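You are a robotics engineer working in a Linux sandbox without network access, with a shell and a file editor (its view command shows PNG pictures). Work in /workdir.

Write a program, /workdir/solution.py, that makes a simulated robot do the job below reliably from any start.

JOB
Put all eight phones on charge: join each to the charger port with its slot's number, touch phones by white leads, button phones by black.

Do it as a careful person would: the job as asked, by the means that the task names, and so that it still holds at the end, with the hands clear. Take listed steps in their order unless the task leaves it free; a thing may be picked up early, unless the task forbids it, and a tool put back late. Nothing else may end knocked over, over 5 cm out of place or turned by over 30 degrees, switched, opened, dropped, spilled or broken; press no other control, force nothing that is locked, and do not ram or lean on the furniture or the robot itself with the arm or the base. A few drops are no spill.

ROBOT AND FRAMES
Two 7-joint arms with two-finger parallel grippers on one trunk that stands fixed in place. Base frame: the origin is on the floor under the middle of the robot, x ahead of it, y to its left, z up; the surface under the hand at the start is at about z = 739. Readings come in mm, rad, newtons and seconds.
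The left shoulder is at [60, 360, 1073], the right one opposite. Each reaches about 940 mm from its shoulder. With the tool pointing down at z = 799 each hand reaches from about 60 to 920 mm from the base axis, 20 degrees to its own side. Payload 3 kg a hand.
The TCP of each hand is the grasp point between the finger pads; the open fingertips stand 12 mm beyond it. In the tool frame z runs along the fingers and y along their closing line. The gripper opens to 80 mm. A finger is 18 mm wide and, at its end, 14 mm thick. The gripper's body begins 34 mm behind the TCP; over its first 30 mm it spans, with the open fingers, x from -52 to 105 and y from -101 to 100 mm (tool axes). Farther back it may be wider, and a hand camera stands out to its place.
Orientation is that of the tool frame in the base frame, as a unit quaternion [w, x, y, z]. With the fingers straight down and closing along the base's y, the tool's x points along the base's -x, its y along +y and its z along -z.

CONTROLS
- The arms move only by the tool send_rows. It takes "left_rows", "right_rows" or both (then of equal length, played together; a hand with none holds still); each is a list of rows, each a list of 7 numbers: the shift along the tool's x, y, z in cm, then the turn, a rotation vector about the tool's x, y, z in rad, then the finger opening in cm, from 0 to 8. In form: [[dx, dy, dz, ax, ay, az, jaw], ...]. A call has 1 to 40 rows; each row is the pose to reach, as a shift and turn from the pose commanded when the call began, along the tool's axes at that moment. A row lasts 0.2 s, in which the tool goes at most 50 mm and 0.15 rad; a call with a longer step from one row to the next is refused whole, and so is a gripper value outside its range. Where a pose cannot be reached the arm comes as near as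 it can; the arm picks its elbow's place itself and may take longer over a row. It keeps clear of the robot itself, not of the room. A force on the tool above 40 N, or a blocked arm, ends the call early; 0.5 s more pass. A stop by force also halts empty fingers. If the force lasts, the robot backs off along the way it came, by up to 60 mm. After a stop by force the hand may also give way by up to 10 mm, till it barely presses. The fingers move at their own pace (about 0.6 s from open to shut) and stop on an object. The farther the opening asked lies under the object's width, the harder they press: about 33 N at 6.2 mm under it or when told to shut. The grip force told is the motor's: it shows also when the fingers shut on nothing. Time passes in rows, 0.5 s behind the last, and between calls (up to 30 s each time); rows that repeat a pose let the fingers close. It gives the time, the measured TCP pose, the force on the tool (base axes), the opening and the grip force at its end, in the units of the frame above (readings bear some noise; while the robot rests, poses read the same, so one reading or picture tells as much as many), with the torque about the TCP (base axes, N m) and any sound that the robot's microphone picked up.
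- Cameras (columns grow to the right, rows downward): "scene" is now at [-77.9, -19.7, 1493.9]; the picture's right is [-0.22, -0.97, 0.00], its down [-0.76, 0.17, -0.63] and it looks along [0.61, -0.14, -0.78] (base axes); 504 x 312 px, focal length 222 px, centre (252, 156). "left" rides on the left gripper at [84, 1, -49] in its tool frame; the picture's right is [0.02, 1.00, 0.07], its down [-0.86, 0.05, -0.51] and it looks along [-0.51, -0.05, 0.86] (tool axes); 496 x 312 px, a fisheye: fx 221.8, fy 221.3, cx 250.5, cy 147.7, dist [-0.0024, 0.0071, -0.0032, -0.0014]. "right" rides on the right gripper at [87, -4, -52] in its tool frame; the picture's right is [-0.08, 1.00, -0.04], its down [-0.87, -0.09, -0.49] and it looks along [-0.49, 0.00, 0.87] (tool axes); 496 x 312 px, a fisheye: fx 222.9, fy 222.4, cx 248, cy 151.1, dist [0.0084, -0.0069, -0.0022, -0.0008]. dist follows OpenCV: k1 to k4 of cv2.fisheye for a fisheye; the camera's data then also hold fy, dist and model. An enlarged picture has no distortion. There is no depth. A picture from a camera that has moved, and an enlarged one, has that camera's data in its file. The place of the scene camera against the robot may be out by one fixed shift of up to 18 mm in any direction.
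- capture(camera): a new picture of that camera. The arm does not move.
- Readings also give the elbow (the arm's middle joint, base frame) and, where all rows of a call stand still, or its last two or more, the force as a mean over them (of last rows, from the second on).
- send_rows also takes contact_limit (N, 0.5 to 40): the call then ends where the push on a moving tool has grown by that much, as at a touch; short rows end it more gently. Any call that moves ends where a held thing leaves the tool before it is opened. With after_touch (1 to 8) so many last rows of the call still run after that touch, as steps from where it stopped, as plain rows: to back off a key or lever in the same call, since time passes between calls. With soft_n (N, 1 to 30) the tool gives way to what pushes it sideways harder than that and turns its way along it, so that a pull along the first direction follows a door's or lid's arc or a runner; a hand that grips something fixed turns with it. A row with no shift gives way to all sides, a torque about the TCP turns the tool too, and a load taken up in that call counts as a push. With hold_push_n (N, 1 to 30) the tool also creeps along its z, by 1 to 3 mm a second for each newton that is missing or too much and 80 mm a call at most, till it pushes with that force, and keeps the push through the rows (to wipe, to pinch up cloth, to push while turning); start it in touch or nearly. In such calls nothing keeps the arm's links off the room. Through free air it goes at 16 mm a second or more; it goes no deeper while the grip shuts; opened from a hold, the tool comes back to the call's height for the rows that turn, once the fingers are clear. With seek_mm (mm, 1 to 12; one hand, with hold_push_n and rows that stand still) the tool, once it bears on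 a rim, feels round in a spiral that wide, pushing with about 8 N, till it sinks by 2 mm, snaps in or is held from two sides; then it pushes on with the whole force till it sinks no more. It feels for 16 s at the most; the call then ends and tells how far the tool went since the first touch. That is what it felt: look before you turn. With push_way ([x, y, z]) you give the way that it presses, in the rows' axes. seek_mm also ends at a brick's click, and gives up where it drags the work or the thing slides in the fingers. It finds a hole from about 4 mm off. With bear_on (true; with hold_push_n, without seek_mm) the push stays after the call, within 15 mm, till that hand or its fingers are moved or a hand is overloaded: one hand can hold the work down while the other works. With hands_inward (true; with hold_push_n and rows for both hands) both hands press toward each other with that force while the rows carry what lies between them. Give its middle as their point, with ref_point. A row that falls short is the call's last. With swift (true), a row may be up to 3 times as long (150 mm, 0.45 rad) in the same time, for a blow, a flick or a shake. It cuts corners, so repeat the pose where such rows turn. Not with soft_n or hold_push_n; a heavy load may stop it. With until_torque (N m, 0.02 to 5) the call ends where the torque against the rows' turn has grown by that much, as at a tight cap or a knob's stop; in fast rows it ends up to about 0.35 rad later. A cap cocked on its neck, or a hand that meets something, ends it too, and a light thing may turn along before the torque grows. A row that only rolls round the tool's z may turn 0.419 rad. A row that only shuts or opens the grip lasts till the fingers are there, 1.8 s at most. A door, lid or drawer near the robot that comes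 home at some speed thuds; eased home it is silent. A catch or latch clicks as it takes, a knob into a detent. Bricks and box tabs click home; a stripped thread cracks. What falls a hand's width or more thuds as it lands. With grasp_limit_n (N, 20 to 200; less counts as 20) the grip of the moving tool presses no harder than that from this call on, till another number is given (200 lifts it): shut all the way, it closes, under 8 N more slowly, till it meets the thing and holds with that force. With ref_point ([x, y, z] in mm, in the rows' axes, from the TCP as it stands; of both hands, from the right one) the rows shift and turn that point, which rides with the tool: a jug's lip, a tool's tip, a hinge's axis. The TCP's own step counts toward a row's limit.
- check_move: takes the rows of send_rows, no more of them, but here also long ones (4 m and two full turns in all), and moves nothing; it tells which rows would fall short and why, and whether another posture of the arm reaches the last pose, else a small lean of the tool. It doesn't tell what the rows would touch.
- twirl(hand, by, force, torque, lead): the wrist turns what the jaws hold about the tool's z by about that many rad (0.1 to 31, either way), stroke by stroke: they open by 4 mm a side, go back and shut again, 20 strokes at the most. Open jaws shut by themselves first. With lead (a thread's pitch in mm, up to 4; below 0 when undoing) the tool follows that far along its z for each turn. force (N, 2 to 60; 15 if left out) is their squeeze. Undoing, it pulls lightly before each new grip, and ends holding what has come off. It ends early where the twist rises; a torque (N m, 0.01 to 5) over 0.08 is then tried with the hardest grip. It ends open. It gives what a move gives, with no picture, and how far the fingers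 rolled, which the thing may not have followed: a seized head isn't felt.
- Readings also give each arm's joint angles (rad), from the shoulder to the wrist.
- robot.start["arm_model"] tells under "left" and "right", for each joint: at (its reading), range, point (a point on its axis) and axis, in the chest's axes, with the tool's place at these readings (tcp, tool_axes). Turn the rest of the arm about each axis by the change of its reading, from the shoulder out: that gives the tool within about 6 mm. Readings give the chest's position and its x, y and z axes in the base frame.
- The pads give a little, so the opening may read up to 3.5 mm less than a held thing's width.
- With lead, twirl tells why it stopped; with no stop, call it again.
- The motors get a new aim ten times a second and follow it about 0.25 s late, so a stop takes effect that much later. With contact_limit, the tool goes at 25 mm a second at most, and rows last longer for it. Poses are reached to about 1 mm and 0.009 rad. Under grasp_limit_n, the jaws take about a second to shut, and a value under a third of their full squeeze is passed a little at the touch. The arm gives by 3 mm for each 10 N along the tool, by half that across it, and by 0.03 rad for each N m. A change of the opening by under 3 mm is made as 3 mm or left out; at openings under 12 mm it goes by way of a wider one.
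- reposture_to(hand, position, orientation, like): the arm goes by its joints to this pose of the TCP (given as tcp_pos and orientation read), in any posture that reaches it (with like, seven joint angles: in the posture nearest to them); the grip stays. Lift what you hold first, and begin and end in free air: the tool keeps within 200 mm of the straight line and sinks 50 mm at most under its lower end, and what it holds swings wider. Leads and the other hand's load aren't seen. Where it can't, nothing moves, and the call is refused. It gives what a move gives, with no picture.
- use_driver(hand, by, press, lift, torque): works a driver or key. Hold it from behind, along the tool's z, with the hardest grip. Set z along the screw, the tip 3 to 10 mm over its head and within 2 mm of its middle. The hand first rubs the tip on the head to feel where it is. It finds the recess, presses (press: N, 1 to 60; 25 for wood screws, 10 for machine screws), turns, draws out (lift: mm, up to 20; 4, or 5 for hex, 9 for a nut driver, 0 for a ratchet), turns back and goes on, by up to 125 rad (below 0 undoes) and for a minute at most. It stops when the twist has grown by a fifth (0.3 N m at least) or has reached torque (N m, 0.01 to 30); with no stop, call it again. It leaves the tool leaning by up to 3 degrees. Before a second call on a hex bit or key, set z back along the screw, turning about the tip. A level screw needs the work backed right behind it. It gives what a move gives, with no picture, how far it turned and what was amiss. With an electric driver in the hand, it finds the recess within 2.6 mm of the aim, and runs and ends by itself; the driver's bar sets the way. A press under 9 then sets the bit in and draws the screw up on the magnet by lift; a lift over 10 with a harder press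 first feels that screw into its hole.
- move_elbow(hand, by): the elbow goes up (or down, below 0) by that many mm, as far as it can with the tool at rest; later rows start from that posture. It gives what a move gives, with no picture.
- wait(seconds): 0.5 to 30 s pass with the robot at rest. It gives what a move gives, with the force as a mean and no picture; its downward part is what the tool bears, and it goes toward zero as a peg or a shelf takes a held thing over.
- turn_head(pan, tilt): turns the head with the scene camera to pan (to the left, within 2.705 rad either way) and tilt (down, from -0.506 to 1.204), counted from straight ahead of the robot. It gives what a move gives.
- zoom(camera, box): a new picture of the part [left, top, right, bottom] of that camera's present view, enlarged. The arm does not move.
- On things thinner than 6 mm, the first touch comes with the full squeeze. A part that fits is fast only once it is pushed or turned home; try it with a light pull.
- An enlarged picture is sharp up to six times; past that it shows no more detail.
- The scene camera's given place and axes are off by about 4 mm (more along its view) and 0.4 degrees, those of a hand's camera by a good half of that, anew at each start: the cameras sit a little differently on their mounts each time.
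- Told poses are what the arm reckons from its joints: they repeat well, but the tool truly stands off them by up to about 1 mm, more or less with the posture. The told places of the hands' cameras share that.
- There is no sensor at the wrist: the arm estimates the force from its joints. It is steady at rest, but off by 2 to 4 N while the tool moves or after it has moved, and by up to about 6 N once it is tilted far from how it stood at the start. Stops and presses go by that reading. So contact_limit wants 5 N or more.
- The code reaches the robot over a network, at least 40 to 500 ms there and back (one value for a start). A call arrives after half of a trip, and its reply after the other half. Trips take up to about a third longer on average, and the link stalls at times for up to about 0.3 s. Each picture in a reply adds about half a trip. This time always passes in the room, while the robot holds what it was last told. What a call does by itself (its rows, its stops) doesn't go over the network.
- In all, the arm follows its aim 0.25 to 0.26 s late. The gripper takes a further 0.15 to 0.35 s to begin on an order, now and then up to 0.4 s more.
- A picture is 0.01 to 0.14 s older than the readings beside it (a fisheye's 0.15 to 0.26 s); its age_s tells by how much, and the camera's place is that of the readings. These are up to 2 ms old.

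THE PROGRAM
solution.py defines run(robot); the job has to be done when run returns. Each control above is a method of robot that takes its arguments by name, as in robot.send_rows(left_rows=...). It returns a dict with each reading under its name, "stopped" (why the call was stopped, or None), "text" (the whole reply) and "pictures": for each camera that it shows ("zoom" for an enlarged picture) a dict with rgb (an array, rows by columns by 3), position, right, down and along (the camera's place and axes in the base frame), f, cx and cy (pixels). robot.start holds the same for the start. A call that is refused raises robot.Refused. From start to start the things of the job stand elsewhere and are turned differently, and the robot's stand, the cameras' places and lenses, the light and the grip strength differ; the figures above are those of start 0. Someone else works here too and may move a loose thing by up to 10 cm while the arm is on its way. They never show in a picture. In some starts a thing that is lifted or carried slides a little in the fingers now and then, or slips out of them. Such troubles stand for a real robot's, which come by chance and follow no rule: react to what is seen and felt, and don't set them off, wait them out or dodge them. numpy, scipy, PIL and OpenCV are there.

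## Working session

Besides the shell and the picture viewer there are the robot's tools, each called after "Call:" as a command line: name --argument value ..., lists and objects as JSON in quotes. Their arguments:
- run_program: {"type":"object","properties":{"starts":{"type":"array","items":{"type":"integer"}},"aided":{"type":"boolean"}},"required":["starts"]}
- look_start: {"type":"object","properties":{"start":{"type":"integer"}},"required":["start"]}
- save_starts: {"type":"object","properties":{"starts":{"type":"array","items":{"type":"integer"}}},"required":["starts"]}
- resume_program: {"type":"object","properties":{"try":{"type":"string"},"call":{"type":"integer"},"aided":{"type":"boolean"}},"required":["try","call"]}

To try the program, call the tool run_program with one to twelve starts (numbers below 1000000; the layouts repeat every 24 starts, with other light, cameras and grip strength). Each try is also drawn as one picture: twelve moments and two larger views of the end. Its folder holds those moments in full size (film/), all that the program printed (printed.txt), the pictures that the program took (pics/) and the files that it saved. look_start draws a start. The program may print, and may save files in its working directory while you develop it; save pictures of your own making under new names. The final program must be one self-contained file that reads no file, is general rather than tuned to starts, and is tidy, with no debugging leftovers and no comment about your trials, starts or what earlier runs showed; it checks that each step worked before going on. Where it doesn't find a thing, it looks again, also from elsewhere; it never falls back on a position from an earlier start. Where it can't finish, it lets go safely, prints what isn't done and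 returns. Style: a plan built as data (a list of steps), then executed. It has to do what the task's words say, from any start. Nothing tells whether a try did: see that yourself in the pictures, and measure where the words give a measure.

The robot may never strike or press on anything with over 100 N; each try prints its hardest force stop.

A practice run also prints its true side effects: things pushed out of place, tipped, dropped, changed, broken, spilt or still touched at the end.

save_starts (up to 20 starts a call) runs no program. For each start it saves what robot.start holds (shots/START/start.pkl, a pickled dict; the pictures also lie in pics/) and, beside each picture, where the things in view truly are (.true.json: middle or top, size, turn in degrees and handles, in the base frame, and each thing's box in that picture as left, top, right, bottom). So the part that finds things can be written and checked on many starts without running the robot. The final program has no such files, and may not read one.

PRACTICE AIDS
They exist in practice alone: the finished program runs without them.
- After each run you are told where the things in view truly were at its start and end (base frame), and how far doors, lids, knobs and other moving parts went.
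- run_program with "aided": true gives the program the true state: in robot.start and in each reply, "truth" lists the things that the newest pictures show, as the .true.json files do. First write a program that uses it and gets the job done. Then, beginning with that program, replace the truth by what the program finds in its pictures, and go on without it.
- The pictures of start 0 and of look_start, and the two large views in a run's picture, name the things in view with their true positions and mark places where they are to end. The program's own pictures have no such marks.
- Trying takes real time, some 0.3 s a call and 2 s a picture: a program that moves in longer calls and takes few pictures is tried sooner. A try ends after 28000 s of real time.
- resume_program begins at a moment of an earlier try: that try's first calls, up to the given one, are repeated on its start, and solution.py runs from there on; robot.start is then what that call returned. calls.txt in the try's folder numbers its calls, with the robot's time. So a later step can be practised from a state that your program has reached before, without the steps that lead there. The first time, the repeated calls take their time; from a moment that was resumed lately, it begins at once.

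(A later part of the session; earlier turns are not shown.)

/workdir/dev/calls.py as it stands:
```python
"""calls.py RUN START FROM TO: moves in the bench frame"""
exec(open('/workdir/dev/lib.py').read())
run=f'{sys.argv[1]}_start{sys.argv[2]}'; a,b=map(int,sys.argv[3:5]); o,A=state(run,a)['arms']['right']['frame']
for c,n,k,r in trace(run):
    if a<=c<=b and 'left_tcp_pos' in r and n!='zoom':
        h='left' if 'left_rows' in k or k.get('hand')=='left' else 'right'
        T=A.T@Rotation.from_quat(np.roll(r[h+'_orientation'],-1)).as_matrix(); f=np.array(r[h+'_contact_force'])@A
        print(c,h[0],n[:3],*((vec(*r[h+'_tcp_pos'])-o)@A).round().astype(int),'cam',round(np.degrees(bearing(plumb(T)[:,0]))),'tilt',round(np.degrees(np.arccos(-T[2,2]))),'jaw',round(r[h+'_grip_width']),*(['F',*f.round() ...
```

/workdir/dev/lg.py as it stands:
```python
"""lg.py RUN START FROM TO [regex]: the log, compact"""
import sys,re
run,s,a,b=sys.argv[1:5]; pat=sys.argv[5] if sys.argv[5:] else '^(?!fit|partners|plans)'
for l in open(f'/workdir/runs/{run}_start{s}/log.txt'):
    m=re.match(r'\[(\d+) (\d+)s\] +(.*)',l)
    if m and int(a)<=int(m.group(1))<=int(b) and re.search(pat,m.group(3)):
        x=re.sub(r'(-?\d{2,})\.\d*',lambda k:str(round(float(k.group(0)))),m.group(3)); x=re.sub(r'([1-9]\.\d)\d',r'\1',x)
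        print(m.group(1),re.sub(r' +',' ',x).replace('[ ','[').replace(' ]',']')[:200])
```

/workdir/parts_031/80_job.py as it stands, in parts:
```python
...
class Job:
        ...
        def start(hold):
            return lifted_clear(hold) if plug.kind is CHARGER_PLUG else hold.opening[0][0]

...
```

View /workdir/pics/a.png

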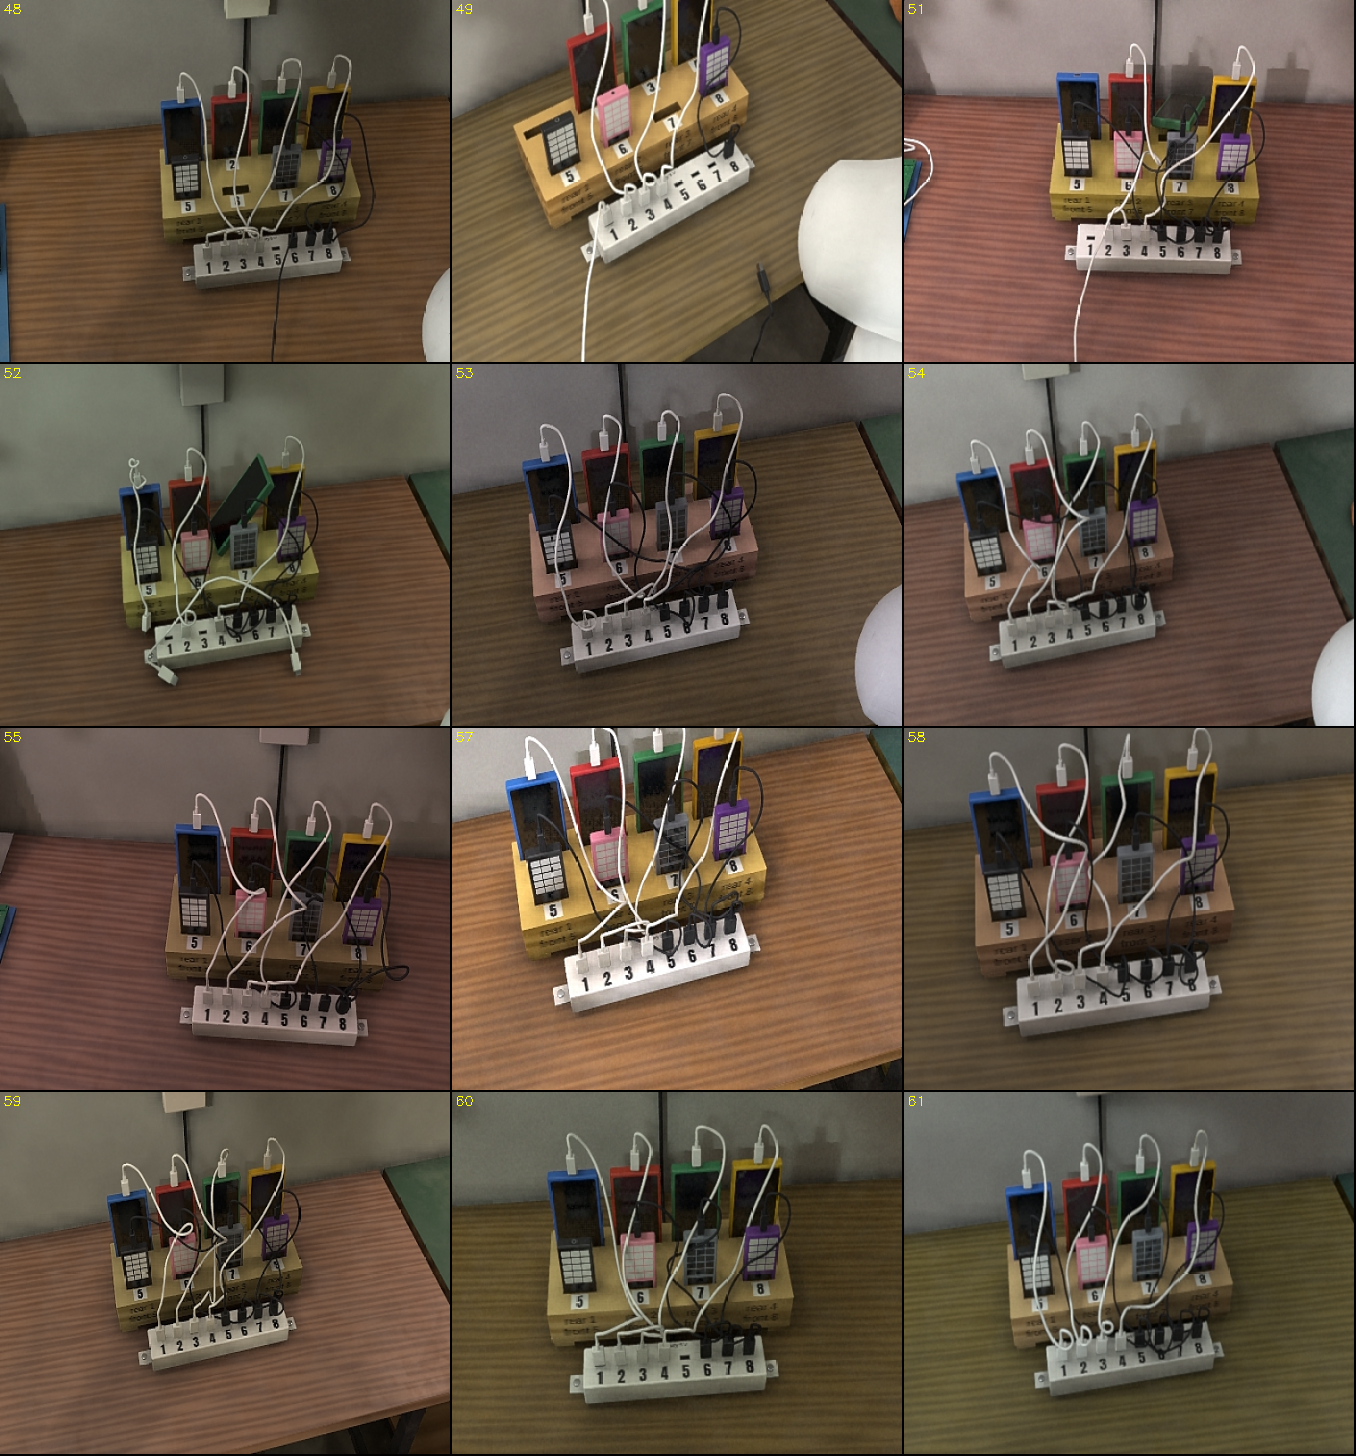

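```bash
cd /workdir && python dev/lg.py 031 52 1013 1300 | cut -c1-170 | head -90
```

```text
1013 STEP connect 3
1021 identify white 12 0.96 is 12 0.62 0.69 [232 255 8.6] [-75 -10 -25]
1022 identify white 16 0.95 is 16 0.68 0.42 [192 243 6.5] [-72 -0.43 -38]
1022 plugs [(16, 192, 243, -72, -38, 0.95), (12, 232, 255, -75, -25, 0.96)]
1022 far end [-80 245 0.]
1022 front 16 [192 243 6.5] -72 [(0, 2), (0, 5), (0, 11), (0, 11), (0, 14)]
1025 reach left white 16 [193 241 6.5] -72 hold -2.5 3.1 0 to [-94 191 456]
1027 lies white 16 0.95 is 16 0.62 0.39 [193 243 4.9] [-72 3.9 1.8]
1030 touch 0.89 [-0.34 0.58 1.3]
1032 closed left 16 15 30 [-0.56 0.87 0.7]
1042 REFUSED reposture_to it found no way there; nothing moved
1042 from left [-0.55 -0.21 1.1 1.8 0.27 1.3 -3.2] to [-0.99 0.33 1.9 1.9 -0.32 1.3 -3.1] [-120 123 435]
1044 REFUSED reposture_to it found no way there; nothing moved
1044 from left [-0.38 -0.26 1.1 1.9 0.22 1.3 -3.5] to [-1.0 0.61 1.9 2.0 -0.21 1.1 -3.2] [-119 126 435]
1047 offered [-120 123 435] 15 [-0.95 1.2 1.8 2.2 -0.09 0.8 -3.3]
1053 closed right 16 15 30 [0.7 0.05 -1.7]
1075 watch 1.4 [43 230 166] [-0.55 0.62 1. 2.1 -0.04 0.57 -1.3]
1079 mouth [0.19 0.38 0.5] 0.65
1079 mouth [-0.31 -0.15 0.42] 0.59
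1083 mouth [0.22 0.26 0.53] 0.56
1083 mouth [-0.31 -0.15 0.42] 0.48
1089 probe (0, 0) 2.3 [-1.1 -0.68 9.1] [-0.41 0.04 -2.3]
1090 push 3.0 [0.93 1.0 13] 15
1091 push 4.1 [-0.3 -0.02 16] 15
1092 push 5.1 [-0.8 -0.05 20] 15
1093 rock [0. 1. 0.] 8.1 [-1.7 2.2 12]
1093 SEATED 16 (0, 0) 8.1 11 [-0.35 -0.26 -8.1]
1114 identify white 12 0.99 is 12 0.62 0.71 [-83 264 3.4] [118 15 6.6]
1114 plugs [(12, -83, 264, 118, 7, 0.99)]
1114 free end [-83 264 3.4] 118 off [-3.0 19 3.4]
1114 front 12 [-83 264 3.4] 118 [(0, 84), (0, 53), (0, 82), (0, 28), (0, 68)]
1116 reach left white 12 [-84 266 3.4] 118 hold -2.0 0 -0.10 to [-98 198 248]
1121 lies white 12 0.99 is 12 0.41 0.61 [-83 265 4.3] [115 0.75 -0.05]
1124 touch 0.75 [-0.39 1.3 0.8]
1126 closed left 12 12 31 [-0.2 1.4 0.7]
1134 offered [-120 123 230] 12 [-0.36 0.29 0.86 2.3 1.3 1.1 -1.5]
1140 closed right 12 12 30 [-1.2 -1.0 -2.]
1154 watch 1.4 [176 149 293] [-0.41 0.82 1.0 1.7 -0.34 0.33 -1.7]
1158 mouth [-0.08 -0. -0.21] 0.55
1158 mouth [-0.53 -0.1 0.39] 0.60
1161 mouth [0.16 -0.25 0.4] 0.51
1161 mouth [-0.56 -0.03 0.27] 0.58
1167 probe (0, 0) 0.90 [-0.35 -0.72 11] [0.71 -0.28 -0.9]
1168 push 0.90 [-0.6 1.5 15] 12
1169 no snap, sunk 0.91 0.91 [0.37 -0.19 -0.91]
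1174 mouth [0.16 -0.25 0.4] 0.16
1174 mouth [-0.56 -0.03 0.27] 0.22
1177 mouth [0.16 -0.25 0.4] 0.14
1177 mouth [-0.56 -0.03 0.27] 0.21
1183 probe (0, 0) 4.7 [1.2 0.18 2.4] [-0.38 0.54 -4.7]
1184 push 6.9 [1.9 1.9 2.8] 12
1185 push 10 [1.7 0.92 1.5] 12
1186 push 13 [0.29 1.6 3.2] 12
1187 push 14 [0.44 2.5 5.1] 12
1188 push 17 [-0.69 2.9 5.4] 12
1189 push 19 [0.5 3.1 6.5] 12
1190 push 21 [-0.42 3.2 7.3] 12
1191 push 23 [0.19 4.8 10] 12
1192 push 24 [0.44 5.5 13] 12
1193 push 26 [0.55 6.9 14] 12
1194 rock [0. 1. 0.] 26 [-3.3 6.6 13]
1195 rock [-0. -1. -0.] 27 [0.52 7.3 10]
1196 push 28 [-2.1 6.8 15] 12
1197 push 28 [-1.6 7.8 19] 12
1200 no snap, sunk 28 28 [-2.4 0.59 -28]
1205 mouth [0.16 -0.25 0.4] 0.05
1205 mouth [-0.56 -0.03 0.27] 0.24
1208 mouth [0.16 -0.25 0.4] 0.19
1208 mouth [-0.56 -0.03 0.27] 0.25
1214 probe (0, 0) 5.4 [1.5 1.6 1.7] [-0.08 -0.61 -5.4]
1215 push 8.1 [3.3 2.2 1.6] 12
1216 push 11 [3.7 2.2 2.1] 12
1217 push 13 [2.5 1.8 3.9] 12
1218 push 15 [1.7 1.2 2.9] 12
1219 push 18 [2.7 2.1 2.8] 12
1220 push 21 [2.0 1.3 2.3] 12
1221 push 22 [1.4 1.2 4.7] 12
1222 push 24 [-0.49 2.8 5.2] 12
1223 push 25 [-0.83 3.5 11] 12
1224 push 25 [0.1 4.6 16] 12
1225 rock [0. 1. 0.] 26 [-3.2 3.8 15]
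1226 rock [-0. -1. -0.] 27 [-1.3 3.6 14]
1227 push 27 [-1.3 4.4 18] 12
1228 push 29 [-1.9 1.6 23] 12
1231 no snap, sunk 28 31 [-2.4 -4.7 -31]
1236 mouth [0.16 -0.25 0.4] 0.06
1236 mouth [-0.56 -0.03 0.27] 0.24
1239 mouth [0.16 -0.25 0.4] 0.21
1239 mouth [-0.56 -0.03 0.27] 0.23
1245 probe (1.3, 0) 6.0 [0.4 -1.5 1.8] [1.3 -0.62 -6.0]
```

```bash
cd /workdir && cat dev/sv.py | head -30; python dev/calls.py 031 52 1155 1180; python dev/sv.py 031 4 330 60 52:1157 52:1160 52:1173 52:1176; ls runs/031_start52/pics | sed -n '1,3p'
```

```text
"""sv.py RUN COLS SIZE R start:call,...: sight pictures upright, with overlays"""
exec(open('/workdir/dev/lib.py').read())
def up(v,im,sc,pt,r,size):
    u=-v.axes[2,:2]; ang=np.degrees(np.arctan2(u[0],u[1])); c=(v.pixels(pt)+.5)*sc-.5
    M=cv2.getRotationMatrix2D(tuple(c),-ang,size/(2*r*v.scale(pt)*sc)); M[:,2]+=size/2-c
    return 255*(cv2.warpAffine(im,M,(size,size),flags=cv2.INTER_LINEAR).clip(0,255)/255.)**.75
run,cols,size,r=sys.argv[1],int(sys.argv[2]),int(sys.argv[3]),float(sys.argv[4]); ims=[]; mode=sys.argv.pop() if ':' not in sys.argv[-1] else ''
for a in sys.argv[5:]:
    s,cs=a.split(':')
    for c in cs.split(','):
        n,d=pk(f'{run}_start{s}','fit',int(c)); *views,w,found,pose,lim=d; k=KINDS[w]
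        if mode=='refit': found=fit_plug(views,k,pose,lim,views[1:])[0]
        for v in views:
            mid=found[0]+0*found[1][:,0]; sc=max(1,size/(2*r*v.scale(mid)))
            im=cv2.resize(v.picture['rgb'],None,fx=sc,fy=sc,interpolation=cv2.INTER_CUBIC) if mode=='raw' else plug_over(v,k,found,sc,v is views[0])
            ims.append(label(up(v,im,sc,mid,r,size),f'{s}:{n}'))
save(tile(ims,cols))
1156 r sen 157 -44 207 cam 180 tilt 34 jaw 12  
1159 r sen 164 -43 199 cam 180 tilt 32 jaw 12  
1162 r sen 172 -19 207 cam -180 tilt 34 jaw 12  
1163 r sen 172 -20 194 cam -180 tilt 34 jaw 12  
1164 r sen 160 -57 194 cam 180 tilt 34 jaw 12  
1165 r sen 163 -43 195 cam 180 tilt 34 jaw 12  
1166 r sen 164 -43 193 cam 180 tilt 34 jaw 12  
1167 r sen 164 -44 192 cam 180 tilt 34 jaw 12 F 0 1 11  
1168 r sen 164 -44 192 cam 180 tilt 34 jaw 12 F -1 2 15  
1169 r sen 164 -44 192 cam 180 tilt 34 jaw 12  
1170 r sen 164 -44 199 cam 180 tilt 34 jaw 12  
1171 r sen 137 -44 252 cam 180 tilt 34 jaw 12  
1172 r sen 157 -44 208 cam 180 tilt 34 jaw 12  
1175 r sen 161 -44 199 cam 180 tilt 39 jaw 12  
1178 r sen 168 -67 207 cam 180 tilt 41 jaw 12  
1179 r sen 168 -67 206 cam 180 tilt 42 jaw 12 F -2 4 31  
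1180 r sen 156 -30 193 cam 180 tilt 41 jaw 12  
000_left.json
000_left.png
000_right.json
```

View /workdir/pics/a.png

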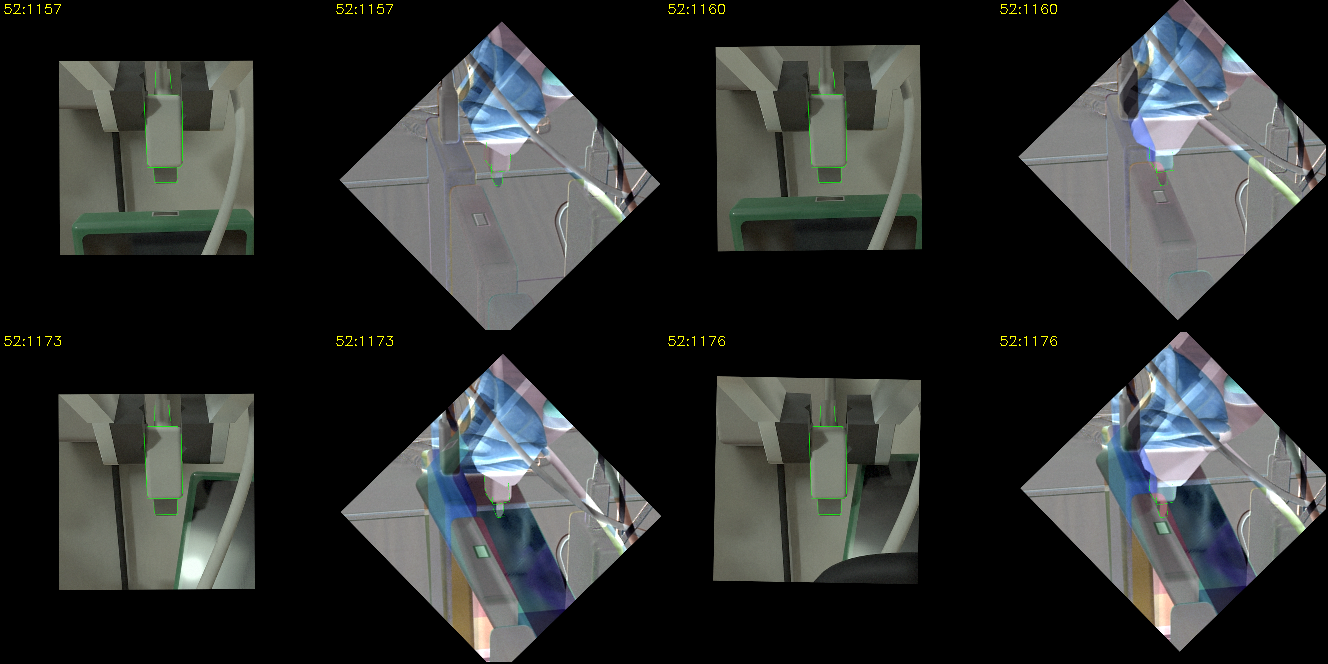

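```bash
cd /workdir && python dev/lg.py 031 48 570 670 | cut -c1-150; python dev/calls.py 031 48 596 622
```

```text
573 offered [-120 125 230] 8.7 [-0.42 0.4 1.1 2.3 1.0 1.0 -1.3]
579 closed right 9.5 8.7 38 [-0.91 -0.01 0.5]
593 watch 1.4 [124 232 272] [-0.33 0.51 0.9 1.8 0.26 0.86 -1.4]
597 mouth [-0.39 0.21 -0.86] 0.56
597 mouth [1.6 0.04 -0.65] 0.63
600 mouth [-0.46 1.6 -1.0] 0.53
600 mouth [1.6 0.01 -0.58] 0.61
603 probe (0, 0) 0.42 [-1.8 -0.93 12] [0.61 0.61 -0.42]
604 push 0.41 [-2.0 -0.26 18] 8.7
605 no snap, sunk 0.73 0.73 [0.06 0.46 -0.73]
608 STOPPED send_rows stopped in row 3 (right hand): the force on the tool passed its limit at 41 N (the readings are from after the stop); the comman
608 SETBACK the hand was stopped with the lead
608 PUT DOWN right 8.7 [-80 129 0.]
625 setback the hand was stopped with the lead
625 STEP connect 6
635 identify black 9.5 0.86 is 9.5 0.35 0.38 [-95 131 4.2] [-173 11 3.4]
636 identify black 16 0.83 is 16 0.27 0.22 [-39 40 6.4] [85 0.1 4.4]
637 identify black 16 0.77 is 16 0.28 0.27 [-157 -101 6.7] [178 -1.1 -49]
638 identify black 16 0.76 is 16 0.30 0.30 [-39 -35 5.8] [-32 3.1 56]
638 plugs []
645 identify black 16 0.88 is 16 0.37 0.36 [-94 133 4.9] [-173 7.4 -79]
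646 identify black 16 0.79 is 9.5 0.06 0.06 [153 314 6.5] [-90 -0.4 -17]
647 identify black 16 0.75 is 9.5 0.29 0.32 [-45 -33 6.4] [-36 0.26 51]
647 plugs []
656 identify black 16 0.97 is 16 0.57 0.29 [-47 -214 4.9] [116 7.4 1.2]
657 identify black 9.5 0.97 is 9.5 0.42 0.50 [-10 -196 5.4] [114 5.1 -3.6]
658 identify black 9.5 0.75 is 16 0.31 0.30 [-94 74 7.5] [-129 -4.9 64]
658 plugs [(16, -47, -214, 116, 1, 0.97), (9.5, -10, -196, 114, -4, 0.97)]
658 UNPLUG
663 closed right None 3.4 38 [-0.75 -1.3 -0.2]
664 HEARD send_rows pop
665 SETBACK the lead's free end could not be taken
665 PUT DOWN right 3.4 [-85 120 0.]
598 r sen 89 45 171 cam -180 tilt 29 jaw 9  
601 r sen 89 45 166 cam 180 tilt 29 jaw 9  
602 r sen 90 46 166 cam 180 tilt 29 jaw 9  
603 r sen 90 46 164 cam 180 tilt 29 jaw 9 F -2 0 11  
604 r sen 90 46 164 cam 180 tilt 30 jaw 9 F -2 0 18  
605 r sen 89 46 164 cam 180 tilt 29 jaw 9  
606 r sen 90 46 172 cam 180 tilt 29 jaw 9  
607 r sen 65 44 227 cam 180 tilt 34 jaw 9  
608 r sen 86 44 196 cam 180 tilt 35 jaw 9  ['row 3', '41 N']
609 l rep 73 377 369 cam 117 tilt 17 jaw 18  
610 l rep -198 841 437 cam -130 tilt 0 jaw 18  
611 r rep 66 45 226 cam 180 tilt 18 jaw 9  
612 r rep 46 45 256 cam 180 tilt 0 jaw 9  
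613 r rep -2 0 303 cam 180 tilt 0 jaw 9  
614 r rep -50 -45 350 cam 180 tilt 0 jaw 9  
615 r rep -62 31 309 cam 180 tilt 0 jaw 9  
616 r rep -75 105 270 cam 180 tilt 0 jaw 9  
617 r rep -77 117 189 cam 180 tilt 0 jaw 9  
618 r rep -79 129 110 cam 180 tilt 0 jaw 9  
619 r sen -80 129 39 cam 180 tilt 0 jaw 9  
620 r sen -80 129 38 cam 180 tilt 0 jaw 20  
621 r sen -80 129 48 cam 180 tilt 0 jaw 20  
622 r sen -80 129 48 cam 180 tilt 0 jaw 80  
```

```bash
cd /workdir && python dev/lg.py 031 51 1180 1240 | cut -c1-150; python dev/calls.py 031 51 1194 1218
```

```text
1185 watch 1.4 [168 152 293] [-0.76 0.83 1.2 2. -0.36 0.35 -1.7]
1189 mouth [0. 0. 0.] 0.46
1189 mouth [0.17 -0.23 0.42] 0.65
1192 mouth [-0.1 0.17 -0.44] 0.50
1192 mouth [0.3 -0.28 0.47] 0.63
1198 probe (0, 0) 0.17 [-1.5 -0.41 12] [0.12 -0.18 -0.17]
1199 push 0.36 [0.55 -0.67 13] 12
1200 no snap, sunk 0.40 0.40 [-0.35 -0.06 -0.4]
1203 FORCE [0.84 6.9 40]
1205 mouth [-0.1 0.17 -0.44] 0.22
1205 mouth [0.3 -0.28 0.47] 0.03
1208 mouth [-0.1 0.17 -0.44] 0.22
1208 mouth [0.3 -0.28 0.47] 0.03
1214 STOPPED send_rows stopped in row 4 (right hand): the force on the tool passed its limit at 44 N (the readings are from after the stop); the comma
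1214 probe (0, 0) -35 [-1.9 -8.3 -30] [1.6 0.51 35]
1215 no snap, sunk -35 -35 [1.6 0.61 35]
1216 STOPPED send_rows stopped in row 10 (right hand): the force on the tool passed its limit at 45 N (the readings are from after the stop); the comm
1220 mouth [-0.1 0.17 -0.44] 0.16
1220 mouth [0.3 -0.28 0.47] 0.38
1223 mouth [-0.1 0.17 -0.44] 0.16
1223 mouth [0.3 -0.28 0.47] 0.37
1229 probe (0, 0) 5.8 [1.2 1.4 0.1] [0.12 0.34 -5.8]
1230 push 8.4 [1.4 0.5 -1.2] 12
1231 push 11 [0.59 0.24 -1.5] 12
1232 push 13 [0.44 -0.57 0.4] 12
1233 push 16 [1.8 -0.38 -0.7] 12
1234 push 18 [2. 0.13 0.6] 12
1235 push 20 [0.6 0.04 -0.3] 12
1236 push 24 [0.69 0.15 0.] 12
1237 push 26 [0.39 0.23 -0.8] 12
1238 push 28 [0.19 0.11 0.7] 12
1239 push 31 [0.29 -1.3 0.] 12
1240 rock [0. 1. 0.] 31 [1.4 -1.4 -0.4]
1194 r sen 169 -21 194 cam 180 tilt 36 jaw 12  
1195 r sen 157 -57 193 cam 180 tilt 36 jaw 12  
1196 r sen 160 -44 194 cam 180 tilt 36 jaw 12  
1197 r sen 160 -44 194 cam 180 tilt 36 jaw 12  
1198 r sen 160 -44 192 cam 180 tilt 36 jaw 12 F 0 -3 10  
1199 r sen 160 -44 192 cam 180 tilt 36 jaw 12 F 1 -1 13  
1200 r sen 160 -44 192 cam 180 tilt 36 jaw 12  
1201 r sen 160 -44 199 cam 180 tilt 36 jaw 12  
1202 r sen 136 -45 253 cam -180 tilt 34 jaw 12  
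1203 r sen 158 -41 226 cam -180 tilt 36 jaw 12 F 1 7 39  
1206 r sen 164 -41 226 cam 180 tilt 34 jaw 12 F 2 1 19  
1209 r sen 169 -64 227 cam 180 tilt 42 jaw 12  
1210 r sen 170 -63 227 cam 180 tilt 42 jaw 12 F 0 6 31  
1211 r sen 160 -34 226 cam 179 tilt 43 jaw 12 F 4 -10 31  
1212 r sen 162 -38 226 cam 180 tilt 42 jaw 12 F 3 9 31  
1213 r sen 158 -43 227 cam 180 tilt 43 jaw 12 F 3 9 33  
1214 r sen 159 -43 227 cam 180 tilt 43 jaw 12  ['row 4', '44 N']
1215 r sen 159 -43 227 cam 180 tilt 43 jaw 12  
1216 r sen 160 -43 226 cam 179 tilt 44 jaw 12  ['row 10', '45 N']
1217 r sen 137 -44 252 cam 180 tilt 34 jaw 12  
1218 r sen 157 -43 206 cam 180 tilt 34 jaw 12  
```

```bash
cd /workdir && python dev/lg.py 031 49 770 840 | cut -c1-150; python dev/calls.py 031 49 806 832; python dev/lg.py 031 49 2490 2545 | cut -c1-150; python dev/calls.py 031 49 2510 2530
```

```text
772 offered [-120 95 230] 12 [-0.09 0.48 1.0 2.2 1.8 0.65 -1.7]
777 closed right 9.5 12 39 [-0.04 -4.2 -2.4]
791 watch 1.4 [131 140 258] [0.03 0.59 0.8 1.7 -0.06 0.69 -0.89]
795 mouth [0. 0. 0.] 0.50
795 mouth [0.51 -0.03 -0.11] 0.51
798 mouth [0.25 -1.9 0.78] 0.52
798 mouth [0.6 -0.04 -0.13] 0.51
798 RESIGHT [-0.58 2.3 -0.71]
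801 mouth [0.25 -1.9 0.78] 0.50
801 mouth [0.55 -0.03 -0.13] 0.51
804 probe (0, 0) 1.6 [-0.25 0.82 9.6] [-0.13 0.1 -1.6]
805 push 1.6 [-3.5 1.9 20] 12
806 rock [0. 1. 0.] 1.6 [-3.7 1.3 21]
807 rock [-0. -1. -0.] 1.6 [-2.8 3.1 22]
808 rock [1. 0. 0.] 1.6 [-1.5 2.9 18]
809 rock [-1. -0. -0.] 1.7 [-1.5 2.7 20]
810 rock [0. 0. 0.] 1.8 [-1.3 1.1 20]
811 push 1.8 [-2.1 1.8 27] 12
812 push 11 [-2.1 3.8 6.7] 8.6
813 push 13 [-2.8 5.2 10] 8.6
814 push 14 [-3.5 5.4 14] 8.6
815 push 16 [-2.4 3.7 15] 8.6
818 no snap, sunk 15 15 [0.51 0.65 -15]
821 STOPPED send_rows stopped in row 3 (right hand): the force on the tool passed its limit at 40 N (the readings are from after the stop); the comman
821 SETBACK the hand was stopped with the lead
821 PUT DOWN right 8.6 [-88 199 0.]
838 setback the hand was stopped with the lead
838 STEP connect 7
806 r sen 91 -46 168 cam 180 tilt 31 jaw 12 F -4 1 21  
807 r sen 87 -45 168 cam 180 tilt 37 jaw 12 F -3 3 22  
808 r sen 90 -48 168 cam 179 tilt 34 jaw 12 F -2 3 18  
809 r sen 90 -44 168 cam -180 tilt 34 jaw 12 F -2 3 20  
810 r sen 89 -45 168 cam 180 tilt 34 jaw 12 F -1 1 20  
811 r sen 90 -45 168 cam 180 tilt 34 jaw 12 F -2 2 27  
812 r sen 89 -45 158 cam -180 tilt 34 jaw 9 F -2 4 7  
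813 r sen 89 -44 157 cam -180 tilt 34 jaw 9 F -3 5 10  
814 r sen 89 -44 156 cam -180 tilt 34 jaw 9 F -3 5 14  
815 r sen 89 -44 154 cam -180 tilt 34 jaw 9 F -2 4 15  
816 r sen 89 -45 154 cam 180 tilt 34 jaw 9  
819 r sen 89 -45 176 cam -180 tilt 34 jaw 9  
820 r sen 65 -45 225 cam 180 tilt 34 jaw 9  
821 r sen 86 -44 191 cam 180 tilt 35 jaw 9 snap ['row 3', '40 N']
822 l rep 61 468 362 cam 124 tilt 11 jaw 22  
823 l rep -32 931 432 cam -140 tilt 1 jaw 22  
824 r rep 66 -43 221 cam -179 tilt 18 jaw 9  
825 r rep 46 -43 251 cam -180 tilt 0 jaw 9  
826 r rep -2 -59 300 cam 180 tilt 0 jaw 9  
827 r rep -50 -76 350 cam 180 tilt 0 jaw 9  
828 r rep -62 0 309 cam 180 tilt 0 jaw 9  
829 r rep -75 75 270 cam 179 tilt 1 jaw 9  
830 r rep -82 137 189 cam -180 tilt 0 jaw 9  
831 r rep -87 200 110 cam -180 tilt 1 jaw 9  
832 r sen -88 199 39 cam 180 tilt 1 jaw 9 F -2 -2 7  
2501 watch 1.4 [176 323 287] [-0.88 0.65 1.3 2.2 -0.9 0.15 -1.1]
2505 mouth [-0.09 0.34 -0.29] 0.53
2505 mouth [0. 0.17 -0.36] 0.61
2508 mouth [-0.09 0.34 -0.29] 0.47
2508 mouth [0.14 0.17 -0.41] 0.59
2514 probe (0, 0) 0.80 [-0.24 1.1 10] [-0.15 0.11 -0.8]
2515 push 0.87 [-2.0 4.9 20] 12
2518 no snap, sunk 1.9 0.83 [0.09 -0.6 -0.83]
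2521 STOPPED send_rows stopped in row 3 (right hand): the force on the tool passed its limit at 46 N (the readings are from after the stop); the comma
2521 SETBACK the hand was stopped with the lead
2521 PUT DOWN right 12 [-80 305 0.]
2531 STOPPED reposture_to stopped (right hand): the force on the tool passed its limit at 48 N (the readings are from after the stop); the commanded p
2531 PUT DOWN right 12 [-80 305 0.]
2538 STOPPED reposture_to stopped (right hand): the force on the tool passed its limit at 56 N (the readings are from after the stop); the commanded p
2539 HEARD send_rows thud
2542 setback the hand was stopped with the lead
2542 STEP connect 1
2510 r sen 166 157 194 cam -180 tilt 40 jaw 12  
2511 r sen 154 120 194 cam -180 tilt 40 jaw 12  
2512 r sen 157 133 194 cam -180 tilt 40 jaw 12  
2513 r sen 157 133 194 cam -180 tilt 40 jaw 12  
2514 r sen 157 133 191 cam -180 tilt 40 jaw 12 F -2 3 13  
2515 r sen 157 133 191 cam -180 tilt 41 jaw 12 F -2 5 20  
2516 r sen 157 132 190 cam -180 tilt 40 jaw 12  
2519 r sen 157 133 200 cam -180 tilt 40 jaw 12  
2520 r sen 136 133 252 cam 180 tilt 34 jaw 12  
2521 r sen 158 133 225 cam 180 tilt 36 jaw 12 snap ['row 3', '46 N']
2522 l rep 184 393 458 cam 15 tilt 63 jaw 22  
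2523 l rep -31 931 432 cam -140 tilt 1 jaw 22  
2524 r rep 138 132 255 cam 180 tilt 18 jaw 12  
2525 r rep 118 132 286 cam 180 tilt 0 jaw 12  
2526 r rep 34 119 318 cam 179 tilt 0 jaw 12  
2527 r rep -50 105 350 cam 179 tilt 0 jaw 12  
2528 r rep -63 180 310 cam -180 tilt 0 jaw 12  
2529 r rep -75 255 270 cam 180 tilt 0 jaw 12  
2530 r rep -77 279 189 cam 180 tilt 0 jaw 12  
```

```bash
cd /workdir && cat > dev/probes.py <<'EOF'
"""probes.py RUN...: insertions that took more than one probe"""
import sys,glob,re
tot={}
for run in sys.argv[2:]:
  for f in sorted(glob.glob(f'/workdir/runs/{run}_start*/log.txt')):
    s=re.findall(r'start(\d+)',f)[0]; kind=None; ev=[]; c0=0; op=0
    def flush(end):
        global ev
        n=sum(e.startswith('|') for e in ev)
        if n:
            tot.setdefault(kind,[0,0]); tot[kind][0]+=1; tot[kind][1]+= n>1 or end!='ok'
        if (n>1 or n and end!='ok') and kind in sys.argv[1].split(','): 
            i=[k for k,e in enumerate(ev) if e.startswith('|')]
            print(run,s,c0,kind,op,' '.join(ev[i[0]:(i[3] if len(i)>3 else None)]),'...'*(len(i)>3),n,end)
        ev=[]
    for l in open(f):
        m=re.match(r'\[(\d+) (\d+)s\] +(.*)',l)
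        if not m: continue
        c,t,x=m.groups(); w=x.split(); nums=[float(v) for v in re.findall(r'-?\d+\.?\d*(?:e[-+]\d+)?',x)]
        if x.startswith('closed right') and w[2]!='None': kind=w[2]; c0=c; op=w[3][:4]; ev=[]
        elif w[0]=='mouth': ev.append(f'm{nums[-1]*100:.0f}')
        elif w[0]=='probe': ev.append(f'|{nums[2]:.1f}')
        elif w[0]=='push':
            if ev and ev[-1].startswith('>'): ev.pop()
            ev.append(f'>{nums[0]:.1f}/{nums[3]:.0f}')
        elif w[0]=='rock':
            if ev[-1]!='r': ev.append('r')
        elif w[0]=='SEATED': flush('ok')
        elif w[0]=='PRESS': flush('press')
        elif w[0]=='SETBACK': flush('FAIL')
print(tot)
EOF
python dev/probes.py 9.5,12.5,9.50,12.50 023 024 025 026 031
```

```text
023 0 1300 12.50 11.7 |1.1 >1.7/21 r >3.1/24  1 press
023 10 1078 12.50 11.8 |-0.3 >-0.4/17 m40 m62 |-0.3 >-0.2/16 m39 m63 |-0.6 >-0.6/17 m47 m63 ... 4 ok
023 10 1352 12.50 11.7 |-0.2 >-0.3/16 m56 m67 |1.8 >5.1/12  2 ok
023 11 762 9.50 8.80 |0.7 >0.7/17 m65 m63 |3.4 >12.7/12  2 ok
023 11 933 12.50 11.5 |-0.3 >-0.1/17 m18 m21 |0.5 >3.2/10  2 ok
023 2 1325 12.50 11.6 |1.8 >2.8/18 r >4.2/24  1 press
023 6 739 9.50 8.70 |2.6 >2.8/20 r >8.2/24  1 press
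023 6 1224 12.50 11.7 |-0.1 >-0.1/16 m50 m53 |2.0 >5.8/17  2 ok
023 7 524 9.50 8.80 |4.8 >15.1/19 r >15.3/24  1 press
026 26 1030 12.50 11.5 |-1.4 >0.0/16 m45 m57 m38 m57 |0.7 >4.2/12  2 ok
026 32 961 12.50 11.8 |-0.6 >-0.6/23 m41 m57 m27 m60 |-1.3 >14.1/15 r >18.6/17 m10 m59  2 FAIL
026 41 1187 12.50 12.0 |1.2 >3.0/21 r >10.2/16 m17 m52  1 FAIL
026 41 1515 12.50 12.0 |-0.1 >0.0/19 m31 m16 m50 m20 |1.3 >2.3/21 r >6.0/24  2 ok
026 42 1211 12.50 11.5 |1.0 >1.0/14 m45 m55 m41 m55 |1.6 >6.2/12  2 ok
026 42 1834 12.50 11.9 |-0.6 >-0.1/15 m42 m58 m37 m57 |2.1 >2.1/20 r >2.2/29 m37 m57 m11 m61 |2.1 >2.7/21 r >6.0/24 m39 m58  3 FAIL
026 43 948 12.50 11.5 |1.3 >2.6/25 r >7.4/25 m34 m57  1 FAIL
026 43 1147 12.50 11.7 |-0.1 m32 m57 m46 m58 |0.8 >0.9/22 m46 m57  2 FAIL
026 44 940 12.50 11.9 |-1.6 m28 m59 m19 m60 |2.9 >3.0/19 r >5.2/27 m30 m59  2 FAIL
026 45 1596 12.50 11.5 |5.0 >5.9/21 r >6.0/29 m44 m58 m44 m59 |1.8 >4.9/7  2 ok
026 47 982 12.50 11.9 |-1.4 >-0.9/18 m54 m61 m41 m59 |1.5 >2.1/20 r >4.8/23 m25 m61 m59 m46 |-4.0 >6.4/31 r >8.5/12 m52 m60  3 FAIL
026 47 2284 12.50 12.9 |-7.0 >-6.9/27 m30 m49 m30 m47  1 FAIL
026 47 3376 12.50 12.5 |-2.0 >-1.5/19 m37 m65 m36 m65 |-0.3 >3.7/22 r  2 ok
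031 48 579 9.50 8.70 |0.4 >0.4/18  1 FAIL
031 48 908 9.50 8.70 |5.2 >44.5/0 r >56.1/2 m13 m14 m11 m18 m14 m14 m11 m17 |3.8 >43.4/1 r >56.0/2 m15 m15 m19 m20 m12 m14 |3.3 >43.3/1 r >55.4/1 m14 m15 m19 m15 m13 m16 m11 m16 ... 8 FAIL
031 48 1367 9.50 8.70 |5.0 >45.7/1 r >58.1/-0 m9 m15 m11 m15 m15 m17 m16 m18 |5.5 >45.9/0 r >59.4/-0 m10 m16 m16 m19 m16 m18 |6.8 >46.1/1 r >57.9/0 m11 m15 m11 m16 m16 m19 m14 m19 ... 6 FAIL
031 48 1728 9.50 8.70 |5.0 >44.9/1 r >57.1/0 m11 m13 m11 m13 |4.5 >44.4/1 r >56.9/1 m11 m13 m14 m13 |3.9 >44.9/2 r >57.7/5 m10 m14 m15 m15 ... 8 FAIL
031 48 2151 9.50 8.70 |4.5 >44.5/1 r >57.0/0 m13 m15 m18 m16 |5.0 >44.9/1 r >57.1/0 m12 m16 m15 m15 |4.6 >45.0/1 r >57.2/0 m14 m15 m16 m15 ... 9 FAIL
031 48 3410 12.50 11.8 |0.8 >0.8/16 m48 m65 m45 m63 |2.5 >5.4/11  2 ok
031 49 777 9.50 11.9 |1.6 >1.6/20 r >15.5/15  1 FAIL
031 49 2484 12.50 11.5 |0.8 >0.9/20  1 FAIL
031 51 1171 12.50 11.8 |0.2 >0.4/13 m22 m3 m22 m3 |-34.9 m16 m38 m16 m37 |5.8 >30.9/0 r >35.5/1 m6 m39 m3 m40 ... 9 FAIL
031 51 1774 12.50 11.5 |4.5 >29.5/0 r >34.3/-0 m2 m13 m3 m14 |4.1 >29.4/-1 r >33.9/-1 m3 m13 m3 m14 |4.2 >30.3/-1 r >34.9/0 m3 m13 m3 m15 ... 9 FAIL
031 52 1140 12.50 11.8 |0.9 >0.9/15 m16 m22 m14 m21 |4.8 >25.6/14 r >28.3/19 m5 m24 m19 m25 |5.5 >25.4/16 r >28.6/23 m6 m24 m21 m23 ... 9 FAIL
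031 52 1480 12.50 11.8 |5.1 >29.3/2 r >30.4/11 m6 m12 m25 m18 |4.4 >28.7/2 r >30.4/11 m5 m12 m22 m17 |4.0 >28.6/3 r >30.1/7 m8 m15 m21 m19 ... 9 FAIL
031 52 1896 12.50 11.8 |5.0 >30.5/2 r >32.2/9 m13 m15 m31 m45 |4.6 >29.4/0 r >30.6/9 m11 m15 m21 m46 |4.2 >29.2/2 r >31.0/6 m12 m17 m20 m44 ... 9 FAIL
031 52 2272 12.50 11.8 |4.6 >30.2/1 r >31.0/9 m14 m18 m12 m22 |5.5 >29.7/0 r >31.4/5 m10 m17 m21 m15 |5.4 >29.4/1 r >30.4/10 m9 m16 m21 m16 ... 9 FAIL
031 52 2654 12.50 11.8 |4.7 >29.6/1 r >32.7/5 m9 m15 m8 m17 |4.7 >29.9/1 r >33.8/2 m5 m15 m7 m14 |4.8 >28.9/1 r >33.4/3 m6 m15 m6 m13 ... 9 FAIL
031 54 1712 12.50 11.7 |-0.4 >-0.4/17 m48 m58 m47 m57 |-0.1 >-0.3/16 m48 m57 m45 m56 |-0.2 >-0.3/16 m48 m58 m47 m56 ... 7 ok
031 58 2452 12.50 11.7 |0.3 >0.4/12 m48 m56 m38 m53 |1.3 >6.2/13  2 ok
031 61 1442 12.50 11.6 |-0.1 >0.4/13 m55 m65 m52 m64 m51 m64 m44 m50 |1.1 >5.9/13  2 ok
{'16': [309, 34], '9.50': [145, 9], '12.50': [138, 31]}
```

```bash
cd /workdir && python dev/lg.py 031 55 212 232 | cut -c1-220; python dev/calls.py 031 55 220 231; python dev/lg.py 031 52 836 845 | cut -c1-220;  python dev/calls.py 031 52 838 845; python dev/lg.py 031 60 957 966 | cut -c1-220;  python dev/calls.py 031 60 960 967
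```

```text
214 identify black 16 0.97 is 16 0.47 0.26 [-104 94 5.3] [-85 5.4 -22]
215 identify black 9.5 0.96 is 9.5 0.39 0.45 [-63 98 5.4] [-85 4.9 -9.9]
215 plugs [(16, -104, 94, -85, -22, 0.97), (9.5, -63, 98, -85, -10, 0.96)]
215 far end [-80 125 0.]
215 front 16 [-104 94 5.3] -85 [(0, 15), (0, 16), (0, 13), (0, 13), (0, 9)]
217 reach left black 16 [-104 92 5.3] -85 hold -2.0 0 -0.10 to [-98 141 452]
222 lies black 16 0.97 is 16 0.49 0.27 [-105 93 3.7] [-84 -2.3 2.7]
225 touch 1.4 [-1.2 0.17 0.7]
227 closed left 16 15 30 [-0.79 0.82 -0.1]
228 STOPPED send_rows stopped in row 5 (left hand): the held thing left the tool; the commanded pose is now the measured one
228 SETBACK the hand was stopped with the lead
232 setback the hand was stopped with the lead
232 STEP connect 7
221 l sen -103 91 83 cam -85 tilt 6 jaw 70  
223 l sen -104 91 83 cam -86 tilt 6 jaw 25  
224 l sen -105 91 25 cam -84 tilt 6 jaw 25  
225 l sen -105 91 14 cam -84 tilt 6 jaw 25  ['row 14']
226 l sen -105 91 15 cam -83 tilt 5 jaw 25  
227 l sen -105 91 14 cam -83 tilt 6 jaw 15  
228 l sen -105 92 113 cam -83 tilt 5 jaw 0  ['row 5']
229 l sen -105 92 113 cam -83 tilt 6 jaw 20  
230 l sen -105 92 123 cam -83 tilt 6 jaw 20  
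231 l sen -105 92 123 cam -83 tilt 6 jaw 80  
837 lies white 16 0.94 is 16 0.63 0.35 [55 266 2.9] [-81 -0.77 -3.1]
840 touch 0.89 [-1.3 -0.08 1.4]
842 closed left 16 15 30 [-0.63 0.46 1.6]
843 STOPPED send_rows stopped in row 5 (left hand): the held thing left the tool; the commanded pose is now the measured one
843 SETBACK the hand was stopped with the lead
838 l sen 55 264 82 cam 97 tilt 0 jaw 26  
839 l sen 56 263 24 cam 99 tilt 0 jaw 26  
840 l sen 56 264 12 cam 99 tilt 0 jaw 26  ['row 14']
841 l sen 55 263 12 cam 99 tilt 0 jaw 26  
842 l sen 55 263 13 cam 99 tilt 0 jaw 15  
843 l sen 55 264 111 cam 99 tilt 0 jaw 0  ['row 5']
844 l sen 55 264 111 cam 99 tilt 0 jaw 20  
845 l sen 55 264 121 cam 99 tilt 0 jaw 20  
959 lies white 16 0.91 is 16 0.67 0.40 [26 229 6.3] [-89 -5.3 1.5]
962 touch 0.23 [-2.4 1.8 -1.5]
964 closed left 16 15 37 [-0.83 0.21 -1.3]
965 STOPPED send_rows stopped in row 4 (left hand): the held thing left the tool; the commanded pose is now the measured one
965 SETBACK the hand was stopped with the lead
960 l sen 25 228 83 cam -88 tilt 6 jaw 25  
961 l sen 26 226 25 cam -89 tilt 6 jaw 25  
962 l sen 26 226 12 cam -89 tilt 6 jaw 25  ['row 16']
963 l sen 26 226 13 cam -89 tilt 6 jaw 25  
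964 l sen 26 227 13 cam -89 tilt 6 jaw 15  
965 l sen 25 227 89 cam -89 tilt 6 jaw 0  ['row 4']
966 l sen 26 227 89 cam -89 tilt 6 jaw 20  
967 l sen 26 227 99 cam -89 tilt 6 jaw 20  
```

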